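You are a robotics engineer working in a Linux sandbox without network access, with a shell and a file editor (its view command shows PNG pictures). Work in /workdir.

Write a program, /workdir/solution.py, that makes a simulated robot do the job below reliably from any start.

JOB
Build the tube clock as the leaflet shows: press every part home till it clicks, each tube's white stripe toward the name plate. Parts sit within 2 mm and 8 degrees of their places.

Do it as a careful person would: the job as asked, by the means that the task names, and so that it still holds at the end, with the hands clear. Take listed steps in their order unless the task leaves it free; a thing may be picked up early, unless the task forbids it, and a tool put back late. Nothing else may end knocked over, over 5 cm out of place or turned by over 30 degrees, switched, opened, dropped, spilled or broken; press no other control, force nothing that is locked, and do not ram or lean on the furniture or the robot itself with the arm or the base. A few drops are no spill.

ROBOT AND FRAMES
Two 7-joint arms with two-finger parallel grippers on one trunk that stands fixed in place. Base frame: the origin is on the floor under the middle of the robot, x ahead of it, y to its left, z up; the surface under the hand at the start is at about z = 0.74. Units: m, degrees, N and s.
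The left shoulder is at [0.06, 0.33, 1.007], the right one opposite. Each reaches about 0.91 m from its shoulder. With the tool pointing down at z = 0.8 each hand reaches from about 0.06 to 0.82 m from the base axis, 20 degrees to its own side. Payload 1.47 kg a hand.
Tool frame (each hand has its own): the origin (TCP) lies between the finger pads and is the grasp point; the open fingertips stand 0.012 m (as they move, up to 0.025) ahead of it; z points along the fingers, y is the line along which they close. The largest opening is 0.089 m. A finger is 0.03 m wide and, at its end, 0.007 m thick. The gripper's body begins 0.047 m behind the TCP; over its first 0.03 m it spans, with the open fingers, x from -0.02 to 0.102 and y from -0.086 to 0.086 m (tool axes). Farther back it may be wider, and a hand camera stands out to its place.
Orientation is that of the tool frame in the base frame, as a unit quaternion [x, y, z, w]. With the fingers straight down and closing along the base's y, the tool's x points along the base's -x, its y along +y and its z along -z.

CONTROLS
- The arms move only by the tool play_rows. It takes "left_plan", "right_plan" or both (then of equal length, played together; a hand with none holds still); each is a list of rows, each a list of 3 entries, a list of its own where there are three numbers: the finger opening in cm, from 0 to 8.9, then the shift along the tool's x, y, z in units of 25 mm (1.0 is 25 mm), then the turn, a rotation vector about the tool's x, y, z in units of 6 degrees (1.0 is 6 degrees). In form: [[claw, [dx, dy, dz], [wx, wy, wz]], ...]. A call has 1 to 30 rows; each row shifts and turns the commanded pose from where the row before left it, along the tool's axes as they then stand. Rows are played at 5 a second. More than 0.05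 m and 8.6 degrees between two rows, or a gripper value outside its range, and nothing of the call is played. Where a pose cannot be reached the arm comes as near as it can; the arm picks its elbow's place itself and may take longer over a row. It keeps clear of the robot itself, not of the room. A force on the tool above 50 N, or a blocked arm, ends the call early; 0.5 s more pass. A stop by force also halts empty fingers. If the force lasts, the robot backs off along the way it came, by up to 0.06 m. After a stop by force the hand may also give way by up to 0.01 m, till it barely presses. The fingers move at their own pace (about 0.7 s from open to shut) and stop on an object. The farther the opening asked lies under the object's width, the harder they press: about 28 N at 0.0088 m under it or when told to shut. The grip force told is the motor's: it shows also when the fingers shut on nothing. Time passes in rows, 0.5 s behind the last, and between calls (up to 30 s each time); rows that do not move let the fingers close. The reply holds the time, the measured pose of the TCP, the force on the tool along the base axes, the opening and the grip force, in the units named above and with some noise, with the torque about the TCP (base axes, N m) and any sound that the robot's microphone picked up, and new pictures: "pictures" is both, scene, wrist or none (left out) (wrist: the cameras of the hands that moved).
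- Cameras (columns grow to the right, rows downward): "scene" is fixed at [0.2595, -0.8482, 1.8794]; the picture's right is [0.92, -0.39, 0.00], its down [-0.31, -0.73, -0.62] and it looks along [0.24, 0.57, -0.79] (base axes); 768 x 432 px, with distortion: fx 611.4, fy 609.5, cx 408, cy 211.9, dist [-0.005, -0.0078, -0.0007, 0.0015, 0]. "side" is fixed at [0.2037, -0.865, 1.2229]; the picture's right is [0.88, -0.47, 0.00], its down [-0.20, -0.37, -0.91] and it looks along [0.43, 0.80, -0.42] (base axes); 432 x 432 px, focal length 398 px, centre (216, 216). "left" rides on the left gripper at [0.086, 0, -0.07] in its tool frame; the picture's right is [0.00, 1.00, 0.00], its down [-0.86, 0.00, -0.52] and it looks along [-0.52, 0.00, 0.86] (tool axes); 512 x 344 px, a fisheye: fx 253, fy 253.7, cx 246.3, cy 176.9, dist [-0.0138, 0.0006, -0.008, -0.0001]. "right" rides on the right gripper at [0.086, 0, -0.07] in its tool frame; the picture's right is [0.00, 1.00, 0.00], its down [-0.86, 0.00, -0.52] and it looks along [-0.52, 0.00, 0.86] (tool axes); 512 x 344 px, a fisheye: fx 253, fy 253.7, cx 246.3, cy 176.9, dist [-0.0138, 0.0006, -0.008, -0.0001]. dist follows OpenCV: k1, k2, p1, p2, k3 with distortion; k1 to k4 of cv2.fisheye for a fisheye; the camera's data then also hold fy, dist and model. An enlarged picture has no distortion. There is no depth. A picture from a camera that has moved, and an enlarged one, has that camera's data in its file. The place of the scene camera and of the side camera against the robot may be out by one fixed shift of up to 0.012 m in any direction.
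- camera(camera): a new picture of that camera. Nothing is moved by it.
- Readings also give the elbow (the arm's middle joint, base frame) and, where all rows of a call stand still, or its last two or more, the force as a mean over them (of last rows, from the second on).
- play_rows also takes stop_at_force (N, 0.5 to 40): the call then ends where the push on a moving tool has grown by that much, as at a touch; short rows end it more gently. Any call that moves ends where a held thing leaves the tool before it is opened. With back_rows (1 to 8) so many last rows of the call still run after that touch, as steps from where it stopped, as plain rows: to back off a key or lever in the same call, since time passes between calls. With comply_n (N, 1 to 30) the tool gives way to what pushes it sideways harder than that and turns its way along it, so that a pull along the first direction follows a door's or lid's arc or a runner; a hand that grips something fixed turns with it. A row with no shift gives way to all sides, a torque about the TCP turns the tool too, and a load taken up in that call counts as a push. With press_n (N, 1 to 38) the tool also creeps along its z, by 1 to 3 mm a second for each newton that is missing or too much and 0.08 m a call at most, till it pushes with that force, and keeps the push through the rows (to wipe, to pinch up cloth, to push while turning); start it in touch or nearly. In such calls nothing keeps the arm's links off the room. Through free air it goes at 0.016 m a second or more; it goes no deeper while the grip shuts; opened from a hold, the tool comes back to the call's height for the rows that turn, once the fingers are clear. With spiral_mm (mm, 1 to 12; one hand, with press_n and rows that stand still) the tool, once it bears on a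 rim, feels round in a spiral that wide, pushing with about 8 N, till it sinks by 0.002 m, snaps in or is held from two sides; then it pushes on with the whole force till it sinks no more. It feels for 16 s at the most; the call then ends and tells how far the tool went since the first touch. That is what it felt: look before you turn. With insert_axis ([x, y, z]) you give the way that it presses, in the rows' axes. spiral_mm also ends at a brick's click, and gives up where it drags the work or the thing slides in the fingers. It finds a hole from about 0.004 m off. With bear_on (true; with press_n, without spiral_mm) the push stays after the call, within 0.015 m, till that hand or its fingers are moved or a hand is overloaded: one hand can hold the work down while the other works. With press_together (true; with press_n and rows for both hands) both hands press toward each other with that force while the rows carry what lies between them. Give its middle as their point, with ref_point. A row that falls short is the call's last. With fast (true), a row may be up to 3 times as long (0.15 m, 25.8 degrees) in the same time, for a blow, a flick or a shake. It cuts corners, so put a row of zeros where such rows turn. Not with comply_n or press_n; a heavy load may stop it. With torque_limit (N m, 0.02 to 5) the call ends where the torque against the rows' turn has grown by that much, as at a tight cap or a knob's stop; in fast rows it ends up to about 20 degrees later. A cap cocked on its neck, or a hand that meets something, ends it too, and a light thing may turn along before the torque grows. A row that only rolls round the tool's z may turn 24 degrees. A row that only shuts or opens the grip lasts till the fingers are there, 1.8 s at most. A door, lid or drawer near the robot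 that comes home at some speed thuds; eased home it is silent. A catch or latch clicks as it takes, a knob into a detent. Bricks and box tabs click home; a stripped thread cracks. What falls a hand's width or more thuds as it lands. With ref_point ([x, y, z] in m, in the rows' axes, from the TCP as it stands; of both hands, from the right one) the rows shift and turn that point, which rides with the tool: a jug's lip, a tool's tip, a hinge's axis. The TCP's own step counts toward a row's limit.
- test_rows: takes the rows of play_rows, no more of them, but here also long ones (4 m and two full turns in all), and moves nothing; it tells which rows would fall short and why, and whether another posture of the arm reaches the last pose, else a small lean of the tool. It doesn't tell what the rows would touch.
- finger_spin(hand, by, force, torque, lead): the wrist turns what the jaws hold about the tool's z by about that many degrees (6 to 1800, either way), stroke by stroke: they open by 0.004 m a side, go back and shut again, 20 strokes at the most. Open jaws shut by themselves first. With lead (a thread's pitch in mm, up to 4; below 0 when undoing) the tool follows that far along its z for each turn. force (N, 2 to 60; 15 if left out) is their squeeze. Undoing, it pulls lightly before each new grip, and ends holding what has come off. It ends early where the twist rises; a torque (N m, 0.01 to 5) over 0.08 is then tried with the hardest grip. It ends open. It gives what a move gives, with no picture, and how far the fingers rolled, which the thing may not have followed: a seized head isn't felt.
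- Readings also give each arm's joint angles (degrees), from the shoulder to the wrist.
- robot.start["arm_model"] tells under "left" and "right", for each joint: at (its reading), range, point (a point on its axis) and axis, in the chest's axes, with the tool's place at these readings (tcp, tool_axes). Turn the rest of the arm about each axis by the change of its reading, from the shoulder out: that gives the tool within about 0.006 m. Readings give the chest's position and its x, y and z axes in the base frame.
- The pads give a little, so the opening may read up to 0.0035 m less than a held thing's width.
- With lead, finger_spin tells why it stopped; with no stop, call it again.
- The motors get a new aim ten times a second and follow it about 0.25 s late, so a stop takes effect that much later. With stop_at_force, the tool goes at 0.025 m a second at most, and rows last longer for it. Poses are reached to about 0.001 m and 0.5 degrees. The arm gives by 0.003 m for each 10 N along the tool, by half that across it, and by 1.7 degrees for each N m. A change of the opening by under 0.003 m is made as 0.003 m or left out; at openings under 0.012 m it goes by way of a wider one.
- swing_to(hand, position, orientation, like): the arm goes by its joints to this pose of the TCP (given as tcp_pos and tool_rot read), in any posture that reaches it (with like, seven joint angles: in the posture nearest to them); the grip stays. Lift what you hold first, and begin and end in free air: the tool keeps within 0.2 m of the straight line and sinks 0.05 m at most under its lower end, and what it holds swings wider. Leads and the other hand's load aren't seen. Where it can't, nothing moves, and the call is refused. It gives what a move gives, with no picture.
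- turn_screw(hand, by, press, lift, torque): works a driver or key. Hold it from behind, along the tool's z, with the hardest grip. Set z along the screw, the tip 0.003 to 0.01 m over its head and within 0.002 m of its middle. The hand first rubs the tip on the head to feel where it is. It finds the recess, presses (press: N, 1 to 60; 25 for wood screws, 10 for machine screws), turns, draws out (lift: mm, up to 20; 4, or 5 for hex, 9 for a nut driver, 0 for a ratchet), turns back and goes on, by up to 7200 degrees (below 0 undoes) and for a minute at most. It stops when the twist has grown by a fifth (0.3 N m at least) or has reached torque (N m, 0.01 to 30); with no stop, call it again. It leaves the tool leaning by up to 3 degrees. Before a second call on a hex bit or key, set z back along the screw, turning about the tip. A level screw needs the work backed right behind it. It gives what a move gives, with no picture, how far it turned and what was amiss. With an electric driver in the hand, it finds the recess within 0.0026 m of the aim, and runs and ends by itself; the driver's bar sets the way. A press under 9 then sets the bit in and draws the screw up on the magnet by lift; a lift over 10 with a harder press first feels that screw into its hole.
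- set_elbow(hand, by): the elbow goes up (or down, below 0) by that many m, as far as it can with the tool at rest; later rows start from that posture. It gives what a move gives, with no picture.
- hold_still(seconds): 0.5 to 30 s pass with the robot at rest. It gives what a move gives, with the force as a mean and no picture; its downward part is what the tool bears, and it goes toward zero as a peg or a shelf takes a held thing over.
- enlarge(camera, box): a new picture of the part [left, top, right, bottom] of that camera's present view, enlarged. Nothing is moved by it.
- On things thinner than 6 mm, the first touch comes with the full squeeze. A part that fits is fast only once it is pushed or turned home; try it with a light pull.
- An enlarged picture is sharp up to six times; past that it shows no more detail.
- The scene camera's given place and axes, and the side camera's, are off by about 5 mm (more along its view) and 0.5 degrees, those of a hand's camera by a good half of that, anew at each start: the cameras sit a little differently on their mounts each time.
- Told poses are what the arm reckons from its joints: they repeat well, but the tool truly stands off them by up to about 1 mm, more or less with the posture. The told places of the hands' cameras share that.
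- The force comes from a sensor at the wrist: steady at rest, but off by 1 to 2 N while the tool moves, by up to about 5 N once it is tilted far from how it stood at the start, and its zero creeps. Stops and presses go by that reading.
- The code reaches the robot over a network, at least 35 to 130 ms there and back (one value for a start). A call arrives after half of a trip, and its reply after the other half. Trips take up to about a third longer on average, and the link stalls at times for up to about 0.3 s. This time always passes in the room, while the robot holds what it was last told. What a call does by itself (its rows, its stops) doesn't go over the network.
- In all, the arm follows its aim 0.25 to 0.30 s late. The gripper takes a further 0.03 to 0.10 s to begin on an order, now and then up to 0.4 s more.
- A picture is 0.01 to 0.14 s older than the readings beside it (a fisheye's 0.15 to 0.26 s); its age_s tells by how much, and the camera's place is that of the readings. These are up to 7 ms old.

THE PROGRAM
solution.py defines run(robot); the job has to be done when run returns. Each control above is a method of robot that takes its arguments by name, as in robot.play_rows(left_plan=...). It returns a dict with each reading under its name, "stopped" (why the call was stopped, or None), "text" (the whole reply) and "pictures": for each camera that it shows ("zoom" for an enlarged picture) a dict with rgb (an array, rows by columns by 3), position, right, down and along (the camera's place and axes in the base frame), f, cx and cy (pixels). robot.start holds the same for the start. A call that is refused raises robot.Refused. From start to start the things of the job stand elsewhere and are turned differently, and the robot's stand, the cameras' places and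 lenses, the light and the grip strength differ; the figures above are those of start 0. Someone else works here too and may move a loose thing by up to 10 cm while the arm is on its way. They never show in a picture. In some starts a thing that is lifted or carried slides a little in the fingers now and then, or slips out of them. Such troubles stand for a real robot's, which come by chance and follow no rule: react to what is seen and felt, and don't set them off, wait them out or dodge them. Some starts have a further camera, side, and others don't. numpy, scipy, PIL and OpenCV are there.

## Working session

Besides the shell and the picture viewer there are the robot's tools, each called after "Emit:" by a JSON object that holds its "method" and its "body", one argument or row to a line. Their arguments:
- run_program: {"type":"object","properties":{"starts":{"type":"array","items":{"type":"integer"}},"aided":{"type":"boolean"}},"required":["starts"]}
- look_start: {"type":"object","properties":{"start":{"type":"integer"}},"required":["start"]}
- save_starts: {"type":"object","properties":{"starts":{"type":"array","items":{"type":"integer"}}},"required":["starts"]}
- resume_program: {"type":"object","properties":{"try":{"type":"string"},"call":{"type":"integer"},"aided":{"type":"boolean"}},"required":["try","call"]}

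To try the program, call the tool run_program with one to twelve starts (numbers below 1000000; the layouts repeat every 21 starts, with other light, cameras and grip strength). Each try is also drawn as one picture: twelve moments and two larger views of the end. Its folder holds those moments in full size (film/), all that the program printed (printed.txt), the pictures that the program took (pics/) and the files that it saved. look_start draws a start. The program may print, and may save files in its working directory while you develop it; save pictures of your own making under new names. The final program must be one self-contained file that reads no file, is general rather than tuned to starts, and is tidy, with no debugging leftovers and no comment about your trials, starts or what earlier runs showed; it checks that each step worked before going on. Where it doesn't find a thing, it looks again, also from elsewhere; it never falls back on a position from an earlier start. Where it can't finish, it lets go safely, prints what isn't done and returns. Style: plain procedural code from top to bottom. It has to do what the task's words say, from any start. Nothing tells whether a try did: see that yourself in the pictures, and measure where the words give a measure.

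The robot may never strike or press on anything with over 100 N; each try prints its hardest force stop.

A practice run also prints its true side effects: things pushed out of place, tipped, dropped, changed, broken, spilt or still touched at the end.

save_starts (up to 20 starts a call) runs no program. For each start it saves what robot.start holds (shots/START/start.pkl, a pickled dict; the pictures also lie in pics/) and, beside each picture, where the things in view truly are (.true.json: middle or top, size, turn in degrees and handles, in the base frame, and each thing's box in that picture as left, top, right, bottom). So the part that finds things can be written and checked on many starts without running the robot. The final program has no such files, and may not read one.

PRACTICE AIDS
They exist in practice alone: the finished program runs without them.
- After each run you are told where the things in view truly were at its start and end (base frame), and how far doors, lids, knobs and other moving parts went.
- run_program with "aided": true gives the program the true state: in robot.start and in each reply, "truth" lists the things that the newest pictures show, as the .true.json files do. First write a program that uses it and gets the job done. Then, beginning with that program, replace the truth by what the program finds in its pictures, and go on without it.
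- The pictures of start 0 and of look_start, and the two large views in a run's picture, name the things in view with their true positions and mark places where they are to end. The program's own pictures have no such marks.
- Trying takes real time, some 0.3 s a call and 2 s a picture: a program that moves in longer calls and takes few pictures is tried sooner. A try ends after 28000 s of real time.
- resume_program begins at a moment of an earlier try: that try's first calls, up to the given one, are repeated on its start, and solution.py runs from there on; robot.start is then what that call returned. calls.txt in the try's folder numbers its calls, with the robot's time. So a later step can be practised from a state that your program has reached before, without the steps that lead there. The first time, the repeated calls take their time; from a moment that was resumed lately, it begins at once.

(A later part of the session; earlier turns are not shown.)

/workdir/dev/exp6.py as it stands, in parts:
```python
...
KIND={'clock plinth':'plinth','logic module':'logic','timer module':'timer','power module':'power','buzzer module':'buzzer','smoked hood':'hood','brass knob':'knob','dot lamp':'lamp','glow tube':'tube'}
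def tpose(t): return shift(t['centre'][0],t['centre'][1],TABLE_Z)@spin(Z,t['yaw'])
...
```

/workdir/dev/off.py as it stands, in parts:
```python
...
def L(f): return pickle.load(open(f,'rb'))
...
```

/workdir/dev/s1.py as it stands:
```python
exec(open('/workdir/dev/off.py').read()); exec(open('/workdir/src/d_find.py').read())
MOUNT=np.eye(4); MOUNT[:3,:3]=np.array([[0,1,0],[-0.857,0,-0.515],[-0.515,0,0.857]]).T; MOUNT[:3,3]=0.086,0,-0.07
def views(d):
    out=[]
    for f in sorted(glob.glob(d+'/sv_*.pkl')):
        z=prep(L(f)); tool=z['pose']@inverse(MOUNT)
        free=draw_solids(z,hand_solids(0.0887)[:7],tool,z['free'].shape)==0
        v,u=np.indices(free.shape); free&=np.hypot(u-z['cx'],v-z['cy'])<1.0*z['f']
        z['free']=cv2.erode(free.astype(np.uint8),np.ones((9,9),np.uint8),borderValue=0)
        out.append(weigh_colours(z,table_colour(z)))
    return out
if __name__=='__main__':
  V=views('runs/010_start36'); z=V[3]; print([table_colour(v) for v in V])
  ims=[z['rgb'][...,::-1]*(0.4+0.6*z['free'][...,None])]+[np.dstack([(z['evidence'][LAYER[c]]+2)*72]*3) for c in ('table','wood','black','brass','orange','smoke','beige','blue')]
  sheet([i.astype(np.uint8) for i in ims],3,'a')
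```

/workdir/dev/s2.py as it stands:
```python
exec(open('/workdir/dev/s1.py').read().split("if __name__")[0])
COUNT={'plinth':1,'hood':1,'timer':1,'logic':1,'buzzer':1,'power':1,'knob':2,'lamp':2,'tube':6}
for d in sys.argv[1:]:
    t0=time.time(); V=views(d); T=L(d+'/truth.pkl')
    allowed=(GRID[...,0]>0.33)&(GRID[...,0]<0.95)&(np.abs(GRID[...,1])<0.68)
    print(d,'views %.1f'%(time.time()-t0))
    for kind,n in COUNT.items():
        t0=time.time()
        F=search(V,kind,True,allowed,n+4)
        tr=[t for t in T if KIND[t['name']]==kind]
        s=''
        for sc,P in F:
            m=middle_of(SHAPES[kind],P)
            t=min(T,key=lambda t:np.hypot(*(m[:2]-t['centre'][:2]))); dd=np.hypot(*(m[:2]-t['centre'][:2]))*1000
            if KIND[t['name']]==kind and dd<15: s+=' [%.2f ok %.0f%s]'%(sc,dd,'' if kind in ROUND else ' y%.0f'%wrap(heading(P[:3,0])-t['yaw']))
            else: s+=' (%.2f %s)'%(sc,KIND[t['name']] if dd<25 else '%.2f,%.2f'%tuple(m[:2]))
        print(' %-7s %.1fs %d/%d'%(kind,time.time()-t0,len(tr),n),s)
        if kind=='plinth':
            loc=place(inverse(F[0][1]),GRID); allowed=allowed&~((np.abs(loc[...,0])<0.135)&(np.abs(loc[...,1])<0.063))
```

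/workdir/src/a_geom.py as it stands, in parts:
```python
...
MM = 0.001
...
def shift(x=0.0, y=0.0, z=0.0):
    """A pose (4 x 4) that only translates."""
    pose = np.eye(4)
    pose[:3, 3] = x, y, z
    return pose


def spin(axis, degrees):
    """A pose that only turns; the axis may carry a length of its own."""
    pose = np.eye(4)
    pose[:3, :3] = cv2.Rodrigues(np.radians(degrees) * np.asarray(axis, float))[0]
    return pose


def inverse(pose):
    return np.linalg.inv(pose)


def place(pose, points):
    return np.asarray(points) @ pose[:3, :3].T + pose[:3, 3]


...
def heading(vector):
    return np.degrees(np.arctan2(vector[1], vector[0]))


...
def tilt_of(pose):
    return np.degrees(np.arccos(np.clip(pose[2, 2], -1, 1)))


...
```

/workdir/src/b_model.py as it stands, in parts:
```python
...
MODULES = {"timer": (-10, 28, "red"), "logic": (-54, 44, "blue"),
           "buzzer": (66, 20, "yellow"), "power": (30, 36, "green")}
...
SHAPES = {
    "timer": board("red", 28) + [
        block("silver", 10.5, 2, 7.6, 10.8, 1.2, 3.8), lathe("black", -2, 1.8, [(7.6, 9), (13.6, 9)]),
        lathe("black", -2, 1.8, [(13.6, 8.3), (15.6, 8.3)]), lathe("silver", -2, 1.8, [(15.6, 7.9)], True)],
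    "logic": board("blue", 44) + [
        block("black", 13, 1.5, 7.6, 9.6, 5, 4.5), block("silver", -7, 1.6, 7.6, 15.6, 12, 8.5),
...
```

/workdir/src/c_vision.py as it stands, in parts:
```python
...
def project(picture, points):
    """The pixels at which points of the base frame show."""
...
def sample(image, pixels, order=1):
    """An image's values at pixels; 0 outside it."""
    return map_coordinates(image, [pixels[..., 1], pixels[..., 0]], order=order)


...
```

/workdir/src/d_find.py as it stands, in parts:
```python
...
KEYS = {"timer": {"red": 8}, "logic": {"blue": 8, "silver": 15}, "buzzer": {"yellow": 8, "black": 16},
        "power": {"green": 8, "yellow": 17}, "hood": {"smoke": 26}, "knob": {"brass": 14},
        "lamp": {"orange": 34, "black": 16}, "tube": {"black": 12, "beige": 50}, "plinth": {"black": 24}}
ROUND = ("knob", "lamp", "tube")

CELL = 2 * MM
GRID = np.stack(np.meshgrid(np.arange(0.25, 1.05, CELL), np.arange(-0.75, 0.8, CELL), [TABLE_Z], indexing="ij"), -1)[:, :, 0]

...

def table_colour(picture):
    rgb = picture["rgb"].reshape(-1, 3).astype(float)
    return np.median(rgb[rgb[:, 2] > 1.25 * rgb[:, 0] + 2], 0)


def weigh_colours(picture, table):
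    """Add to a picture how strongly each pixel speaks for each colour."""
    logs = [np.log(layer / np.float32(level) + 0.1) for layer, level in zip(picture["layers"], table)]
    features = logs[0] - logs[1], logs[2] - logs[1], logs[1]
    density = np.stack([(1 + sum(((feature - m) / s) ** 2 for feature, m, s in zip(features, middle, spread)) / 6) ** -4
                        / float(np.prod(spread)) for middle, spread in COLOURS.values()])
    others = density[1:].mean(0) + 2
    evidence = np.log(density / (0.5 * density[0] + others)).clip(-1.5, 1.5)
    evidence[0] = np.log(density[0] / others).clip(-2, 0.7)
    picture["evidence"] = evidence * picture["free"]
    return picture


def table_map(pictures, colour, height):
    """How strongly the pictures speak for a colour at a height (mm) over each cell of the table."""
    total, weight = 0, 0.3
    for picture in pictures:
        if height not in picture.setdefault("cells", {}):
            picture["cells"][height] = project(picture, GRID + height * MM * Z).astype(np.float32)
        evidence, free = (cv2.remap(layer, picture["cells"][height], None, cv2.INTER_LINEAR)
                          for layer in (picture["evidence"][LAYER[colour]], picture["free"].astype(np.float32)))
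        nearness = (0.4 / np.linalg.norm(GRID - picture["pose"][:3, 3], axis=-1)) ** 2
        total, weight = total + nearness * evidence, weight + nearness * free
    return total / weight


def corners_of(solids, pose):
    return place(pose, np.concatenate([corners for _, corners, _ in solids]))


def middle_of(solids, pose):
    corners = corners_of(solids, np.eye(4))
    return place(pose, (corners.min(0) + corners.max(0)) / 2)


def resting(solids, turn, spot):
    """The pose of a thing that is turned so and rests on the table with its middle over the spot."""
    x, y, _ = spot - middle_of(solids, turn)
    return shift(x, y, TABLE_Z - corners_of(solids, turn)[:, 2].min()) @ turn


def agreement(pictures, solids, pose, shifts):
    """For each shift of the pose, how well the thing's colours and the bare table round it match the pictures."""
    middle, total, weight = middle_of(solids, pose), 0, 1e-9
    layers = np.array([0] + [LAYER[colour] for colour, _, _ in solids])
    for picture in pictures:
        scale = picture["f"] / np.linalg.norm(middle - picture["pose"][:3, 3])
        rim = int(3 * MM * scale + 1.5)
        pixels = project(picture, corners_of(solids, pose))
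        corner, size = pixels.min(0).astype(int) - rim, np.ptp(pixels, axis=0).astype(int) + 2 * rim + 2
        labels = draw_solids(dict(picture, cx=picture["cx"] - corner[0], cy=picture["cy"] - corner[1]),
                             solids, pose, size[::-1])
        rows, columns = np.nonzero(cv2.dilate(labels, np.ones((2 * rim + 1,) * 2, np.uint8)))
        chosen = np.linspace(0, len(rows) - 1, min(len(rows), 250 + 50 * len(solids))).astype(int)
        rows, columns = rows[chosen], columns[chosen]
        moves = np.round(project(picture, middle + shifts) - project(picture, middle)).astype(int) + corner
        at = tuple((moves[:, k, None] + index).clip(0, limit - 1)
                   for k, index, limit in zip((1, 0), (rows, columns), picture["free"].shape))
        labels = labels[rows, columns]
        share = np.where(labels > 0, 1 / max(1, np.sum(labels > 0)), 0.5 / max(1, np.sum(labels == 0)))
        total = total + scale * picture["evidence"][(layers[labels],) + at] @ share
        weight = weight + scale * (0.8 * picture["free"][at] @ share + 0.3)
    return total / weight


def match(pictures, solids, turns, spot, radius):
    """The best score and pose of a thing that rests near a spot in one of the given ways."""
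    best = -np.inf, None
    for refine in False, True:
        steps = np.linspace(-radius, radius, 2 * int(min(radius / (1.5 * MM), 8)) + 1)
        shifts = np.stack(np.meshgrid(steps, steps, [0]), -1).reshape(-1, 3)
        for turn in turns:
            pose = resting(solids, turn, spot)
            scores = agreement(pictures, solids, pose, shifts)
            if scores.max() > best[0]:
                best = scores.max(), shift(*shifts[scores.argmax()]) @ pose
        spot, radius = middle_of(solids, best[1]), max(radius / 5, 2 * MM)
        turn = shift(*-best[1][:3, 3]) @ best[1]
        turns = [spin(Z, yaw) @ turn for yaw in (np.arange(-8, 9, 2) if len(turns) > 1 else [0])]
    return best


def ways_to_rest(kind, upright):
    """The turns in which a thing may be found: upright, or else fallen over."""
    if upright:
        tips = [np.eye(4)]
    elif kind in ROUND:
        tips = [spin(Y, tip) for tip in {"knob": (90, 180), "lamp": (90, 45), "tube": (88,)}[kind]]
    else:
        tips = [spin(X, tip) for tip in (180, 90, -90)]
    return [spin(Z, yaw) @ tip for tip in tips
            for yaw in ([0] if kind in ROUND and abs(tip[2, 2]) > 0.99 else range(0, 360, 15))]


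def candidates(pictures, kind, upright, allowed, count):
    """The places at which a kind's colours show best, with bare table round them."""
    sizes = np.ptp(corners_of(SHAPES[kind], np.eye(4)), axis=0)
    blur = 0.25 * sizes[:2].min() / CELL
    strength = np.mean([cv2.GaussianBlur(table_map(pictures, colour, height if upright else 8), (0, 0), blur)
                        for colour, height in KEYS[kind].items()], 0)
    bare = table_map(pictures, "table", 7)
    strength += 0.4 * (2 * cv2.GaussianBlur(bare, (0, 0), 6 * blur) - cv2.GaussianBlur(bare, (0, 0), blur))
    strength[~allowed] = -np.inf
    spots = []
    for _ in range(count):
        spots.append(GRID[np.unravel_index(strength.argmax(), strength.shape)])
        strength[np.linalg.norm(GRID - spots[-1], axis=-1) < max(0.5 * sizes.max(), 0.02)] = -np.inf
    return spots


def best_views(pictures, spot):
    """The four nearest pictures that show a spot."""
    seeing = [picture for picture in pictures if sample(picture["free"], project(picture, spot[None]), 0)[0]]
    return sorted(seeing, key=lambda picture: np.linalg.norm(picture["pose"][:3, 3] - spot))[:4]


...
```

View /workdir/v/a.png

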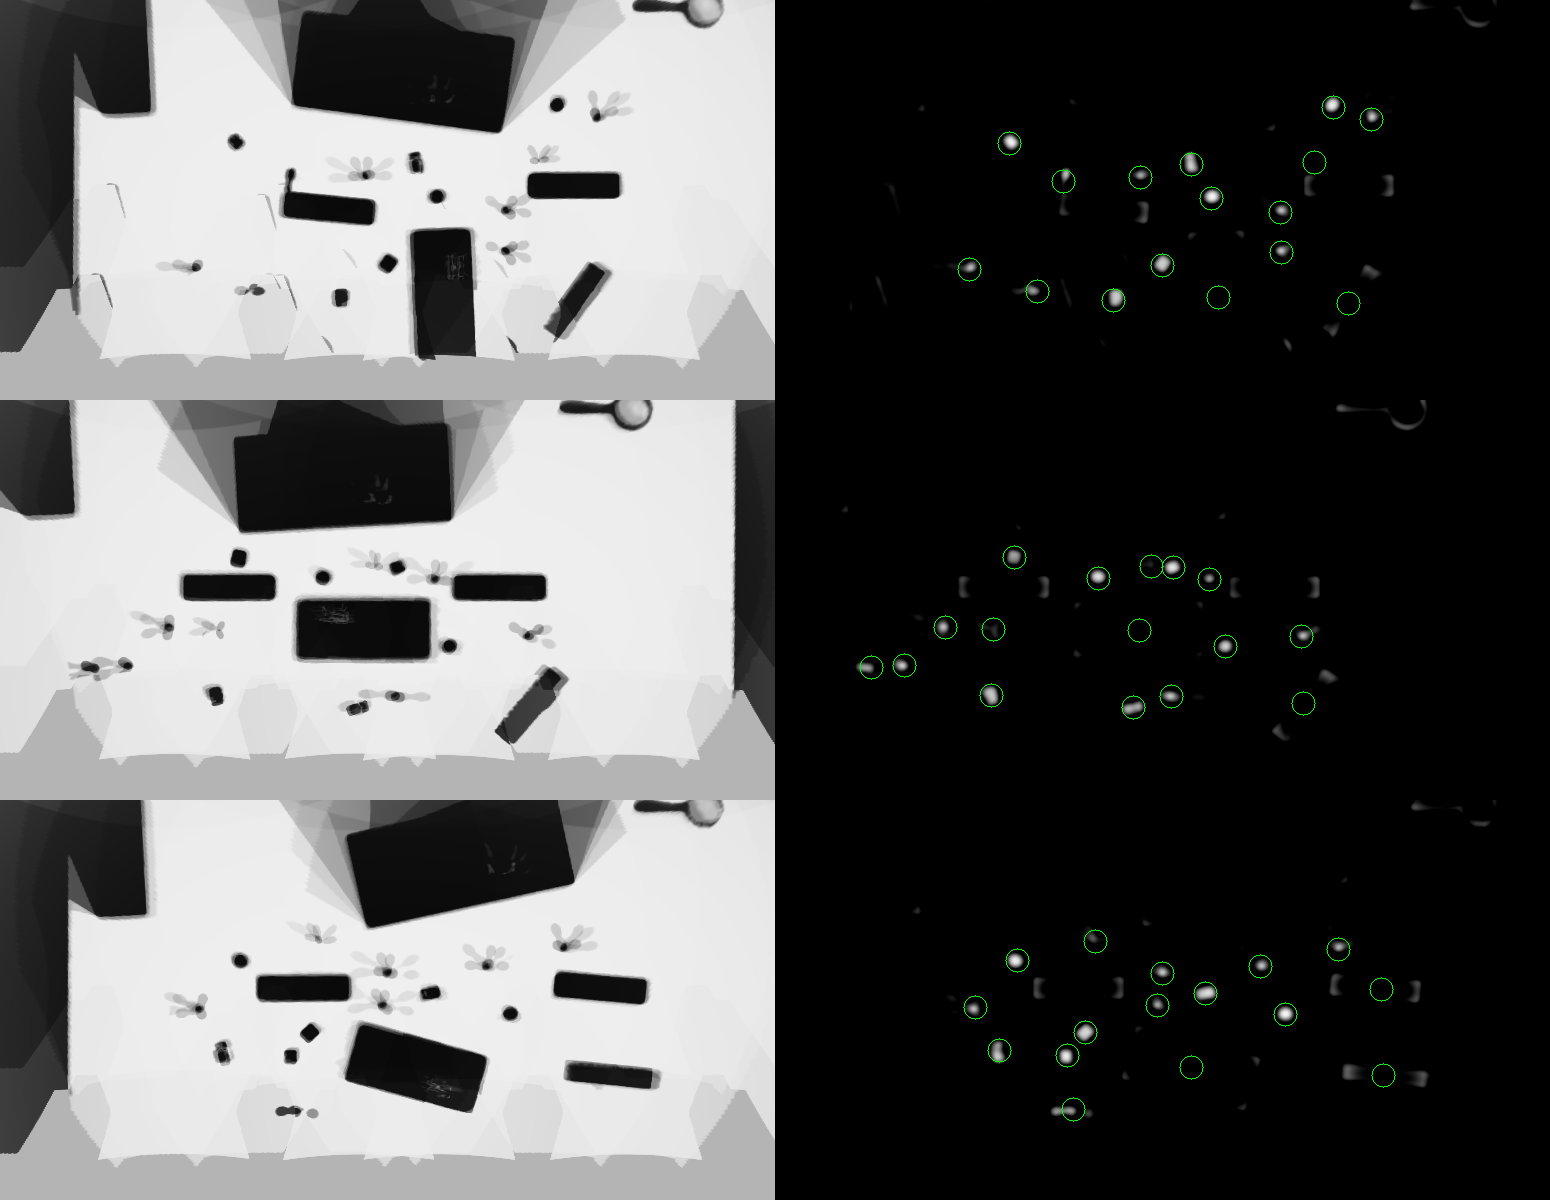

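```bash
cd /workdir; python3 - <<'E'
s=open('src/d_find.py').read()
old=s[s.index('def candidates('):s.index('def best_views(')]
new='''def candidates(pictures, kind, upright, allowed, count):
    """The places at which a kind's colours show best, with bare table round them."""
    sizes = np.ptp(corners_of(SHAPES[kind], np.eye(4)), axis=0)
    colours = np.mean([table_map(pictures, colour, height if upright else 8) for colour, height in KEYS[kind].items()], 0)
    bare = 0.6 * table_map(pictures, "table", 8)
    blur = 0.25 * sizes[:2].min() / CELL
    strength = cv2.GaussianBlur(colours - bare, (0, 0), blur) + cv2.GaussianBlur(1.7 * bare - colours, (0, 0), 5 * blur)
    strength[~allowed] = -np.inf
    spots = []
    for _ in range(count):
        spots.append(GRID[np.unravel_index(strength.argmax(), strength.shape)])
        strength[np.linalg.norm(GRID - spots[-1], axis=-1) < max(0.5 * sizes.max(), 0.025)] = -np.inf
    return spots


'''
s=s.replace(old,new)
s=s.replace("total, weight = 0, 0.3\n    for picture in pictures:\n        if height","total, weight = -0.3, 0.3\n    for picture in pictures:\n        if height")
s=s.replace('''        total = total + scale * picture["evidence"][(layers[labels],) + at] @ share
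        weight = weight + scale * (0.8 * picture["free"][at] @ share + 0.3)
    return total / weight
''','''        seen = picture["free"][at] @ (share * (labels > 0))
        total = total + scale * (seen * (picture["evidence"][(layers[labels],) + at] @ share) - 0.1 * (1 - seen))
        weight = weight + scale * (0.9 * seen + 0.1)
    return total / weight
''')
open('src/d_find.py','w').write(s)
s=open('dev/s1.py').read()
s=s.replace("np.ones((9,9),np.uint8)","np.ones((15,15),np.uint8)")
open('dev/s1.py','w').write(s)
s=open('dev/s2.py').read()
s=s.replace("n+4","n+2")
open('dev/s2.py','w').write(s)
E
(python3 dev/s2.py runs/010_start{36,22,27,31} > /tmp/o1 &  python3 dev/s2.py runs/010_start{33,34,35,39,40} > /tmp/o2; wait); cat /tmp/o1 /tmp/o2 | sort -s -k1,1 | grep -v ^runs | cut -c1-150
```

```text
 buzzer  0.9s 1/1  [-0.58 ok 7 y-178] (-0.68 knob) (-0.80 knob)
 buzzer  0.9s 1/1  [-0.35 ok 2 y8] (-0.80 knob) (-0.82 knob)
 buzzer  0.9s 1/1  [-0.52 ok 1 y-1] (-0.78 knob) (-0.85 knob)
 buzzer  0.8s 1/1  [-0.49 ok 3 y-2] (-0.69 knob) (-0.83 knob)
 buzzer  0.9s 1/1  [-0.48 ok 4 y89] (-0.77 knob) (-0.91 knob)
 buzzer  0.9s 1/1  [-0.44 ok 4 y-3] (-0.72 knob) (-0.92 power)
 buzzer  0.8s 1/1  [-0.44 ok 2 y96] (-0.90 knob) (-0.96 power)
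 buzzer  0.9s 1/1  (-0.78 knob) (-0.78 power) (-0.81 knob)
 buzzer  0.7s 1/1  [-0.52 ok 4 y9] (-0.80 power) (-0.83 knob)
 hood    0.9s 1/1  [0.80 ok 6 y-172] [0.58 ok 5 y178] (-0.69 0.49,0.34)
 hood    0.7s 1/1  [0.53 ok 9 y-8] [0.50 ok 7 y-4] (-0.76 0.56,0.52)
 hood    1.0s 1/1  [0.86 ok 3 y-180] [0.84 ok 5 y-180] (-0.79 power)
 hood    0.7s 1/1  [1.09 ok 13 y-180] [0.72 ok 2 y176] (-0.65 0.52,-0.41)
 hood    1.0s 1/1  [0.98 ok 3 y-178] [0.94 ok 6 y-1] (-0.85 0.93,0.37)
 hood    1.0s 1/1  [1.30 ok 1 y-180] [1.29 ok 1 y-180] (-0.82 0.64,0.55)
 hood    1.0s 1/1  [1.28 ok 6 y-180] [1.26 ok 6 y-180] (-0.86 0.77,0.21)
 hood    0.9s 1/1  [1.41 ok 1 y0] [1.27 ok 1 y0] (-0.81 0.58,0.37)
 hood    0.8s 1/1  [1.44 ok 6 y-180] [1.26 ok 6 y-180] (-0.92 0.68,0.04)
 knob    0.4s 2/2  [0.44 ok 6] (0.19 power) [0.18 ok 4] (-0.56 buzzer)
 knob    0.4s 2/2  [0.57 ok 1] [0.56 ok 2] (0.02 power) (-0.46 buzzer)
 knob    0.4s 2/2  [0.62 ok 2] [0.30 ok 3] (-0.12 power) (-0.26 buzzer)
 knob    0.4s 2/2  [0.55 ok 2] [0.50 ok 3] (0.23 power) (-0.50 buzzer)
 knob    0.5s 2/2  [0.45 ok 4] [0.36 ok 4] (0.26 power) (-0.56 buzzer)
 knob    0.4s 2/2  [0.64 ok 2] [0.56 ok 1] (0.14 power) (-0.34 buzzer)
 knob    0.4s 2/2  [0.33 ok 4] (0.02 power) [-0.17 ok 5] (-0.33 buzzer)
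 knob    0.4s 2/2  [0.59 ok 4] [0.41 ok 2] (0.29 power) (-0.36 buzzer)
 knob    0.3s 2/2  (0.21 power) [0.18 ok 6] [0.03 ok 5] (-0.51 buzzer)
 lamp    0.5s 2/2  [-0.06 ok 4] (-0.81 tube) (-1.02 tube) (-1.25 buzzer)
 lamp    0.5s 2/2  [-0.13 ok 1] [-0.31 ok 0] (-0.95 tube) (-1.19 buzzer)
 lamp    0.5s 2/2  [0.13 ok 7] [-0.15 ok 1] (-1.13 tube) (-1.16 buzzer)
 lamp    0.5s 2/2  [0.06 ok 3] [-0.41 ok 2] (-0.92 tube) (-1.26 buzzer)
 lamp    0.6s 2/2  [-0.22 ok 7] [-0.24 ok 1] (-1.17 buzzer) (-1.23 tube)
 lamp    0.5s 2/2  [-0.21 ok 3] [-0.22 ok 3] (-1.17 buzzer) (-1.18 tube)
 lamp    0.5s 2/2  [-0.19 ok 2] [-0.33 ok 1] (-0.75 tube) (-1.14 buzzer)
 lamp    0.4s 2/2  [-0.11 ok 3] (-1.17 tube) (-1.22 tube) (-1.27 buzzer)
 lamp    0.4s 2/2  [-0.44 ok 4] [-0.68 ok 5] (-1.15 tube) (-1.28 buzzer)
 logic   1.0s 1/1  [0.53 ok 3 y1] (-0.45 timer) (-0.86 buzzer)
 logic   1.0s 1/1  [0.26 ok 2 y2] (-0.62 timer) (-0.93 buzzer)
 logic   0.9s 1/1  [0.60 ok 2 y3] (-0.29 timer) (-0.76 buzzer)
 logic   0.9s 1/1  [0.50 ok 4 y1] (-0.65 timer) (-0.76 buzzer)
 logic   1.0s 1/1  [0.51 ok 3 y-2] (-0.60 timer) (-0.74 tube)
 logic   0.9s 1/1  [0.66 ok 3 y5] (-0.56 timer) (-0.81 tube)
 logic   0.9s 1/1  [0.45 ok 4 y-3] (-0.69 timer) (-0.84 buzzer)
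 logic   0.9s 1/1  [0.50 ok 4 y0] (-0.61 timer) (-0.94 knob)
 logic   0.7s 1/1  [0.38 ok 5 y-8] (-0.42 timer) (-0.64 tube)
 plinth  3.3s 1/1  [0.35 ok 3 y2] [0.27 ok 5 y-2] (-0.98 0.84,-0.11)
 plinth  3.6s 1/1  [0.46 ok 1 y0] [0.40 ok 5 y0] (-0.86 0.93,-0.06)
 plinth  3.4s 1/1  [0.57 ok 2 y-0] [0.51 ok 1 y-0] (-0.76 0.95,-0.07)
 plinth  3.3s 1/1  [0.26 ok 8 y-3] [0.05 ok 2 y-2] (-0.97 0.83,-0.32)
 plinth  3.6s 1/1  [0.49 ok 2 y1] [0.43 ok 2 y1] (-0.96 0.84,-0.21)
 plinth  3.5s 1/1  [0.24 ok 1 y1] [0.14 ok 2 y-1] (-0.87 0.87,-0.02)
 plinth  3.6s 1/1  [0.12 ok 2 y1] [0.07 ok 3 y1] (-0.97 0.85,-0.21)
 plinth  3.3s 1/1  [0.54 ok 1 y1] [0.48 ok 2 y1] (-0.85 0.97,-0.31)
 plinth  2.9s 1/1  [0.45 ok 3 y1] [0.43 ok 4 y-1] (-1.04 0.86,-0.13)
 power   0.9s 1/1  [0.18 ok 7 y-8] (-0.48 knob) (-0.56 knob)
 power   0.9s 1/1  [-0.17 ok 4 y-0] (-0.51 knob) (-0.54 knob)
 power   0.9s 1/1  [-0.05 ok 7 y-19] (-0.53 knob) (-0.59 knob)
 power   0.9s 1/1  [0.47 ok 4 y-3] (-0.46 knob) (-0.56 knob)
 power   0.9s 1/1  [0.15 ok 3 y-3] (-0.54 knob) (-0.59 knob)
 power   0.9s 1/1  [0.43 ok 3 y-1] (-0.48 knob) (-0.60 buzzer)
 power   1.0s 1/1  [0.14 ok 3 y1] (-0.63 knob) (-0.70 knob)
 power   1.0s 1/1  [0.27 ok 2 y0] (-0.47 knob) (-0.56 knob)
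 power   0.8s 1/1  [0.13 ok 2 y3] (-0.59 buzzer) (-0.62 knob)
 timer   0.7s 1/1  [0.06 ok 5 y-3] (-0.85 lamp) (-1.10 0.83,0.52)
 timer   0.7s 1/1  [0.09 ok 1 y-4] (-0.95 buzzer) (-1.04 0.82,0.68)
 timer   0.6s 1/1  [0.28 ok 3 y-2] (-0.87 buzzer) (-0.99 0.84,0.67)
 timer   0.7s 1/1  [0.18 ok 3 y-1] (-0.82 buzzer) (-1.00 0.83,0.57)
 timer   0.7s 1/1  [0.05 ok 4 y9] (-0.89 buzzer) (-1.10 0.83,0.58)
 timer   0.6s 1/1  [0.06 ok 2 y-9] (-0.74 lamp) (-1.07 0.84,0.67)
 timer   0.7s 1/1  [0.05 ok 1 y-2] (-0.91 buzzer) (-1.01 0.83,0.57)
 timer   0.7s 1/1  [0.11 ok 2 y2] (-1.01 knob) (-1.07 0.82,0.53)
 timer   0.5s 1/1  [0.17 ok 7 y5] (-0.93 buzzer) (-1.04 0.83,0.53)
 tube    0.8s 6/6  [0.92 ok 1] [0.84 ok 4] [0.83 ok 3] [0.72 ok 3] [0.68 ok 4] [0.66 ok 4] (-0.85 buzzer) (-0.92 knob)
 tube    0.7s 6/6  [1.01 ok 2] [0.88 ok 1] [0.76 ok 1] [0.68 ok 1] [0.65 ok 2] [0.43 ok 1] (-0.02 logic) (-0.93 buzzer)
 tube    0.7s 6/6  [0.79 ok 0] [0.78 ok 3] [0.73 ok 3] [0.71 ok 1] [0.63 ok 3] [0.62 ok 3] (-0.82 buzzer) (-0.90 knob)
 tube    0.7s 6/6  [0.93 ok 3] [0.83 ok 4] [0.72 ok 2] [0.68 ok 2] [0.67 ok 3] [0.52 ok 3] (-0.82 buzzer) (-1.04 power)
 tube    0.8s 6/6  [0.98 ok 4] [0.94 ok 5] [0.89 ok 3] [0.77 ok 3] [0.65 ok 3] [0.52 ok 3] (-0.83 buzzer) (-1.00 knob)
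 tube    0.7s 6/6  [0.84 ok 4] [0.83 ok 3] [0.79 ok 1] [0.75 ok 2] [0.66 ok 2] [0.54 ok 1] (-0.45 timer) (-0.92 buzzer)
 tube    0.7s 6/6  [0.92 ok 4] [0.83 ok 1] [0.79 ok 2] [0.78 ok 2] [0.70 ok 3] [0.67 ok 5] (-0.76 timer) (-0.90 buzzer)
 tube    0.6s 6/6  [0.89 ok 4] [0.88 ok 3] [0.87 ok 0] [0.86 ok 1] [0.75 ok 1] [0.44 ok 0] (-0.96 buzzer) (-1.02 power)
 tube    0.6s 6/6  [0.70 ok 5] [0.64 ok 6] [0.62 ok 5] [0.59 ok 5] [0.59 ok 4] [0.07 ok 8] (-0.84 buzzer) (-1.11 power)
```

```bash
cd /workdir; python3 - <<'E'
import pickle
s=pickle.load(open('shots/0/start.pkl','rb'))
print(s['arm_model']['left']['range'], s['arm_model']['left']['point'])
import glob,json
z=pickle.load(open(glob.glob('runs/016_start6/*hov*')[0],'rb')); print({k:(v.shape if hasattr(v,'shape') else v) for k,v in z.items()})
for t in pickle.load(open('runs/010_start39/truth.pkl','rb')):
    if 'lamp' in t['name']: print(t)
E
grep -n "swing_to" runs/016_start6/calls.txt | head -3; sed -n 20,40p runs/016_start6/calls.txt | cut -c1-200; grep -n "hold_still\|def run" -A0 runs/010_start36/solution.py; ls runs/010_start36/pics | head -5; ls shots/0 shots/0/pics
```

```text
[[-175.0, 175.0], [-116.0, 118.0], [-175.0, 175.0], [-3.0, 181.0], [-175.0, 175.0], [-95.0, 178.0], [-175.0, 175.0]] [[0.06, 0.33, 0.0], [0.06, 0.33, 0.0], [0.0304, 0.3559, 0.2903], [0.0758, 0.3305, 0.2972], [0.3816, 0.1578, 0.2978], [0.3816, 0.1578, 0.2978], [0.4473, 0.1201, 0.2007]]
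{'position': (3,), 'right': (3,), 'down': (3,), 'along': (3,), 'f': 1458.3, 'cx': 239.7, 'cy': 375.4, 'age_s': 0.201, 'rgb': (512, 512, 3), 'pose': (4, 4), 'mount': (4, 4), 'free': (512, 512), 'P': (4, 4)}
{'name': 'dot lamp', 'centre': [0.767, 0.157, 0.762], 'size': [0.011, 0.011, 0.043], 'yaw': -63.0, 'tilt': 0, 'foot_top_z': [0.74, 0.783]}
{'name': 'dot lamp', 'centre': [0.67, -0.414, 0.764], 'size': [0.011, 0.011, 0.043], 'yaw': 14.0, 'tilt': 45, 'foot_top_z': [0.743, 0.784]}
1:1 3.5 s swing_to
2:2 7.1 s swing_to
4:4 10.4 s swing_to
20 33.5 s hold_still
21 33.6 s enlarge
22 36.7 s swing_to
23 37.8 s hold_still
24 37.9 s enlarge
25 41.3 s swing_to
26 44.2 s swing_to
27 45.2 s play_rows
28 46.6 s play_rows
29 46.7 s enlarge
30 47.7 s play_rows
31 49.1 s play_rows
32 50.5 s play_rows
33 52.4 s play_rows
34 54.3 s swing_to
35 55.3 s hold_still
36 55.4 s enlarge
37 55.4 s enlarge
38 57.1 s play_rows
39 60.0 s swing_to
40 65.4 s play_rows
113:def run(robot):
000_left.json
000_left.png
000_right.json
000_right.png
000_scene.json
shots/0:
pics
start.pkl

shots/0/pics:
000_left.json
000_left.png
000_left.true.json
000_right.json
000_right.png
000_right.true.json
000_scene.json
000_scene.png
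000_scene.true.json
000_side.json
000_side.png
000_side.true.json
```

```bash
cd /workdir; python3 - <<'E'
s=open('src/d_find.py').read()
s=s.replace('''def table_colour(picture):
    rgb = picture["rgb"].reshape(-1, 3).astype(float)
    return np.median(rgb[rgb[:, 2] > 1.25 * rgb[:, 0] + 2], 0)


def weigh_colours(picture, table):
    """Add to a picture how strongly each pixel speaks for each colour."""
    logs = [np.log(layer / np.float32(level) + 0.1) for layer, level in zip(picture["layers"], table)]
''','''def weigh_colours(picture, thinning=1):
    """The picture, with every so many pixels kept, and how strongly each speaks for each colour."""
    picture = dict(picture, **{key: picture[key] / thinning for key in ("f", "fy", "cx", "cy") if key in picture})
    picture["free"] = picture["free"][::thinning, ::thinning]
    picture["layers"] = red, _, blue = [layer[::thinning, ::thinning] for layer in picture["layers"]]
    table = blue >= min(1.25, np.quantile(blue / (red + 2), 0.9)) * (red + 2)
    logs = [np.log(layer / (np.median(layer[table]) + 1) + 0.1) for layer in picture["layers"]]
''')
s=s.replace('''    picture["evidence"] = evidence * picture["free"]
    return picture
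''','''    return dict(picture, evidence=evidence * picture["free"])
''')
i=s.index('def match(')
s=s[:i]+'''def match(pictures, solids, turns, spot, radius):
    """The best score and pose of a thing that rests near a spot in one of the given ways."""
    best = -np.inf, None
    for yaw_step in 4, 1.5, None:
        steps = np.linspace(-radius, radius, 2 * int(min(radius / (1.5 * MM), 6)) + 1)
        shifts = np.stack(np.meshgrid(steps, steps, [0]), -1).reshape(-1, 3)
        for turn in turns:
            pose = resting(solids, turn, spot)
            scores = agreement(pictures, solids, pose, shifts) - (0.15 if tilt_of(pose) > 5 else 0)
            if scores.max() > best[0]:
                best = scores.max(), shift(*shifts[scores.argmax()]) @ pose
        if yaw_step:
            spot, radius = middle_of(solids, best[1]), max(radius / 3, 1.6 * MM)
            turns = [spin(Z, k * yaw_step) @ shift(*-best[1][:3, 3]) @ best[1] for k in (0, -1, 1, -2, 2)]
    return best


def ways_to_rest(kind):
    """The turns in which a thing may be found: upright, or fallen over."""
    tips = [np.eye(4)] + [spin(Y if kind in ROUND else X, tip) for tip in TIPS[kind]]
    return [spin(Z, yaw) @ tip for tip in tips
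            for yaw in ([0] if kind in ROUND and abs(tip[2, 2]) > 0.99 else range(0, 360, 15))]


def candidates(pictures, kind, allowed, count):
    """The places at which a kind's colours show best, with bare table round them."""
    sizes = np.ptp(corners_of(SHAPES[kind], np.eye(4)), axis=0)
    upright, fallen = (np.mean([table_map(pictures, colour, min(height, most)) for colour, height in KEYS[kind].items()], 0)
                       for most in (100, 8))
    bare = 0.6 * table_map(pictures, "table", 8)
    blur = 0.25 * sizes[:2].min() / CELL
    strength = np.max([cv2.GaussianBlur(colours - bare, (0, 0), blur)
                       + cv2.GaussianBlur(1.7 * bare - colours, (0, 0), 5 * blur) for colours in (upright, fallen)], 0)
    strength[~allowed] = -np.inf
    spots = []
    for _ in range(count):
        spots.append(GRID[np.unravel_index(strength.argmax(), strength.shape)])
        strength[np.linalg.norm(GRID - spots[-1], axis=-1) < max(0.5 * sizes.max(), 0.025)] = -np.inf
    return spots


def best_views(pictures, spot):
    """The three nearest pictures that show a spot."""
    seeing = [picture for picture in pictures if sample(picture["free"], project(picture, spot[None]), 0)[0]]
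    return sorted(seeing, key=lambda picture: np.linalg.norm(picture["pose"][:3, 3] - spot))[:3]


def search(pictures, kind, solids, allowed, count):
    """The likeliest poses of things of a kind, each with its score, the best first."""
    radius = {"plinth": 0.06, "hood": 0.05}.get(kind, 0.015)
    found = [match(best_views(pictures, spot), solids, ways_to_rest(kind), spot, radius)
             for spot in candidates(pictures, kind, allowed, count) if best_views(pictures, spot)]
    return sorted(found, key=lambda entry: -entry[0])


def stripe_heading(picture, pose):
    """Which way a standing tube's white stripe faces, or None if the picture does not show it."""
    angles = heading(picture["pose"][:3, 3] - pose[:3, 3]) + np.arange(-84, 85)
    ring = 11 * MM * np.stack([np.cos(np.radians(angles)), np.sin(np.radians(angles)), 0 * angles], 1)
    pixels = project(picture, pose[:3, 3] + ring[:, None] + np.outer(np.arange(10, 14.1, 0.5) * MM, Z))
    light = np.median(np.log(sample(np.min(picture["layers"], 0), pixels) + 8), 1)
    sums = np.convolve(light, np.ones(8) / 8, "valid")
    contrast = np.minimum(sums[12:-20], sums[20:-12]) - np.maximum(sums[:-32], sums[32:])
    if contrast.max() < 0.5:
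        return None
    near = np.abs(np.arange(len(light)) - contrast.argmax() - 19.5) < 16
    return np.average(angles[near], weights=np.clip(2 * (light[near] - light[near].min()) / np.ptp(light[near]) - 0.7, 0, 0.6))
'''
s=s.replace('''ROUND = ("knob", "lamp", "tube")
''','''ROUND = ("knob", "lamp", "tube")
# The angles by which a thing may have tipped over.
TIPS = dict.fromkeys(MODULES, ()) | {"plinth": (), "hood": (), "knob": (), "lamp": (90, 45), "tube": (88,)}
''')
open('src/d_find.py','w').write(s)
s=open('dev/s1.py').read()
s=s.replace("weigh_colours(z,table_colour(z))","weigh_colours(z)")
open('dev/s1.py','w').write(s)
s=open('dev/s2.py').read()
s=s.replace("search(V,kind,True,allowed,n+2)","search(V,kind,SHAPES[kind],allowed,n+(1 if kind in('plinth','hood') else 4))[:n+2]").replace("s+=' [%.2f ok %.0f%s]'%(sc,dd,'' if","s+=' [%.2f ok %.0f%s]'%(sc,dd,(' t%.0f'%tilt_of(P) if tilt_of(P)>5 else '') if")
open('dev/s2.py','w').write(s)
E
python3 --version
(python3 dev/s2.py runs/010_start{36,22,27,31} > /tmp/o1 &  python3 dev/s2.py runs/010_start{33,34,35,39,40} > /tmp/o2; wait); cat /tmp/o1 /tmp/o2 | sort -s -k1,1 | grep -v "^runs\|logic\|timer\|power" | cut -c1-150
```

```text
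Python 3.13.15
 buzzer  1.4s 1/1  [-0.32 ok 2 y7] (-0.70 knob) (-0.78 knob)
 buzzer  2.0s 1/1  [-0.43 ok 2 y-1] (-0.73 tube) (-0.73 knob)
 buzzer  1.6s 1/1  [-0.23 ok 3 y-5] (-0.69 knob) (-0.72 knob)
 hood    0.9s 1/1  [0.80 ok 7 y-174] [0.64 ok 7 y180]
 hood    0.7s 1/1  [0.55 ok 6 y-1] [0.44 ok 12 y-4]
 hood    0.8s 1/1  [0.91 ok 3 y-176] [0.88 ok 12 y-178]
 hood    0.8s 1/1  [1.19 ok 14 y178] [0.73 ok 2 y178]
 hood    0.9s 1/1  [1.08 ok 5 y-1] [0.99 ok 4 y-0]
 hood    0.8s 1/1  [1.44 ok 3 y-180] [1.25 ok 2 y-178]
 hood    0.9s 1/1  [1.30 ok 2 y-180] [1.25 ok 3 y179]
 hood    0.9s 1/1  [1.39 ok 1 y0] [1.37 ok 2 y2]
 hood    0.7s 1/1  [1.48 ok 6 y-180] [1.35 ok 3 y-180]
 lamp    2.1s 2/2  [-0.04 ok 4] [-0.15 ok 8 t90] (-0.86 tube) (-1.01 tube)
 lamp    2.1s 2/2  [-0.07 ok 1] [-0.16 ok 1] (-0.87 tube) (-0.89 tube)
 lamp    2.1s 2/2  [0.14 ok 8] [0.04 ok 1] (-0.81 tube) (-0.90 tube)
 lamp    2.2s 2/2  [0.24 ok 4] [-0.27 ok 4] (-0.41 tube) (-1.00 tube)
 lamp    2.0s 2/2  [0.03 ok 2] [-0.21 ok 7] (-0.86 tube) (-0.95 tube)
 lamp    2.3s 2/2  [-0.03 ok 4] (-0.99 tube) (-1.02 tube) (-1.04 tube)
 lamp    2.1s 2/2  [-0.14 ok 4] [-0.25 ok 2] (-0.86 tube) (-0.95 tube)
 lamp    2.2s 2/2  [-0.15 ok 1] (-1.03 tube) (-1.06 tube) (-1.07 tube)
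 lamp    1.8s 2/2  [-0.23 ok 3] (-0.56 tube) (-0.91 tube) (-1.05 tube)
 plinth  2.4s 1/1  [0.33 ok 3 y0] (-0.93 0.83,-0.13)
 plinth  2.0s 1/1  [0.70 ok 1 y0] [0.53 ok 1 y0]
 plinth  2.0s 1/1  [0.64 ok 2 y0] [0.62 ok 2 y0]
 plinth  2.0s 1/1  [0.26 ok 3 y0] (-0.99 0.83,-0.32)
 plinth  2.7s 1/1  [0.51 ok 2 y0] [0.48 ok 3 y0]
 plinth  2.1s 1/1  [0.27 ok 2 y-0] (-0.89 0.94,0.00)
 plinth  2.2s 1/1  [0.19 ok 1 y-1] (-0.96 0.84,-0.23)
 plinth  2.0s 1/1  [0.57 ok 3 y-0] [0.48 ok 1 y1]
 plinth  1.9s 1/1  [0.50 ok 3 y-0] [0.50 ok 1 y1]
```

```bash
cd /workdir; cat > dev/s3.py <<'E'
exec(open('/workdir/dev/s1.py').read().split("if __name__")[0])
D={}
for d in sorted(glob.glob('runs/010_start*')):
    V=views(d); T=L(d+'/truth.pkl'); P=tpose([t for t in T if 'plinth' in t['name']][0])
    loc=place(inverse(P),GRID)
    allowed=(GRID[...,0]>0.33)&(GRID[...,0]<0.95)&(np.abs(GRID[...,1])<0.68)&~((np.abs(loc[...,0])<0.135)&(np.abs(loc[...,1])<0.063))
    D[d]=V,T,allowed
def ranks(kind):
    out=[]
    for d,(V,T,allowed) in D.items():
        C=np.array(candidates(V,kind,allowed,16))
        r=[]
        for t in T:
            if KIND[t['name']]==kind:
                dd=np.linalg.norm(C[:,:2]-t['centre'][:2],axis=1); r.append(int(dd.argmin()) if dd.min()<0.022 else 99)
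        out.append(sorted(r)[-2:])
    return out
for k in ('timer','logic','buzzer','power','knob','tube'): print(k,ranks(k))
for keys in ({'orange':34,'black':16},{'orange':34},{'orange':34,'red':34}):
    KEYS['lamp']=keys; print(keys,ranks('lamp'))
E
python3 dev/s3.py
```

```text
timer [[0], [1], [0], [0], [0], [0], [0], [0], [0]]
logic [[0], [0], [0], [0], [0], [0], [0], [0], [0]]
buzzer [[1], [0], [2], [2], [1], [0], [2], [3], [0]]
power [[0], [0], [2], [2], [0], [0], [2], [0], [0]]
knob [[0, 1], [0, 1], [0, 1], [0, 1], [0, 3], [0, 2], [0, 1], [0, 1], [1, 3]]
tube [[4, 5], [4, 5], [4, 5], [4, 6], [4, 5], [4, 8], [5, 8], [5, 8], [5, 8]]
{'orange': 34, 'black': 16} [[0, 1], [0, 3], [0, 4], [0, 4], [0, 7], [0, 1], [0, 1], [0, 99], [1, 7]]
{'orange': 34} [[0, 1], [0, 2], [0, 1], [0, 2], [0, 3], [0, 1], [0, 1], [0, 2], [0, 3]]
{'orange': 34, 'red': 34} [[1, 2], [1, 4], [1, 2], [1, 2], [2, 4], [1, 2], [0, 2], [1, 99], [1, 3]]
```

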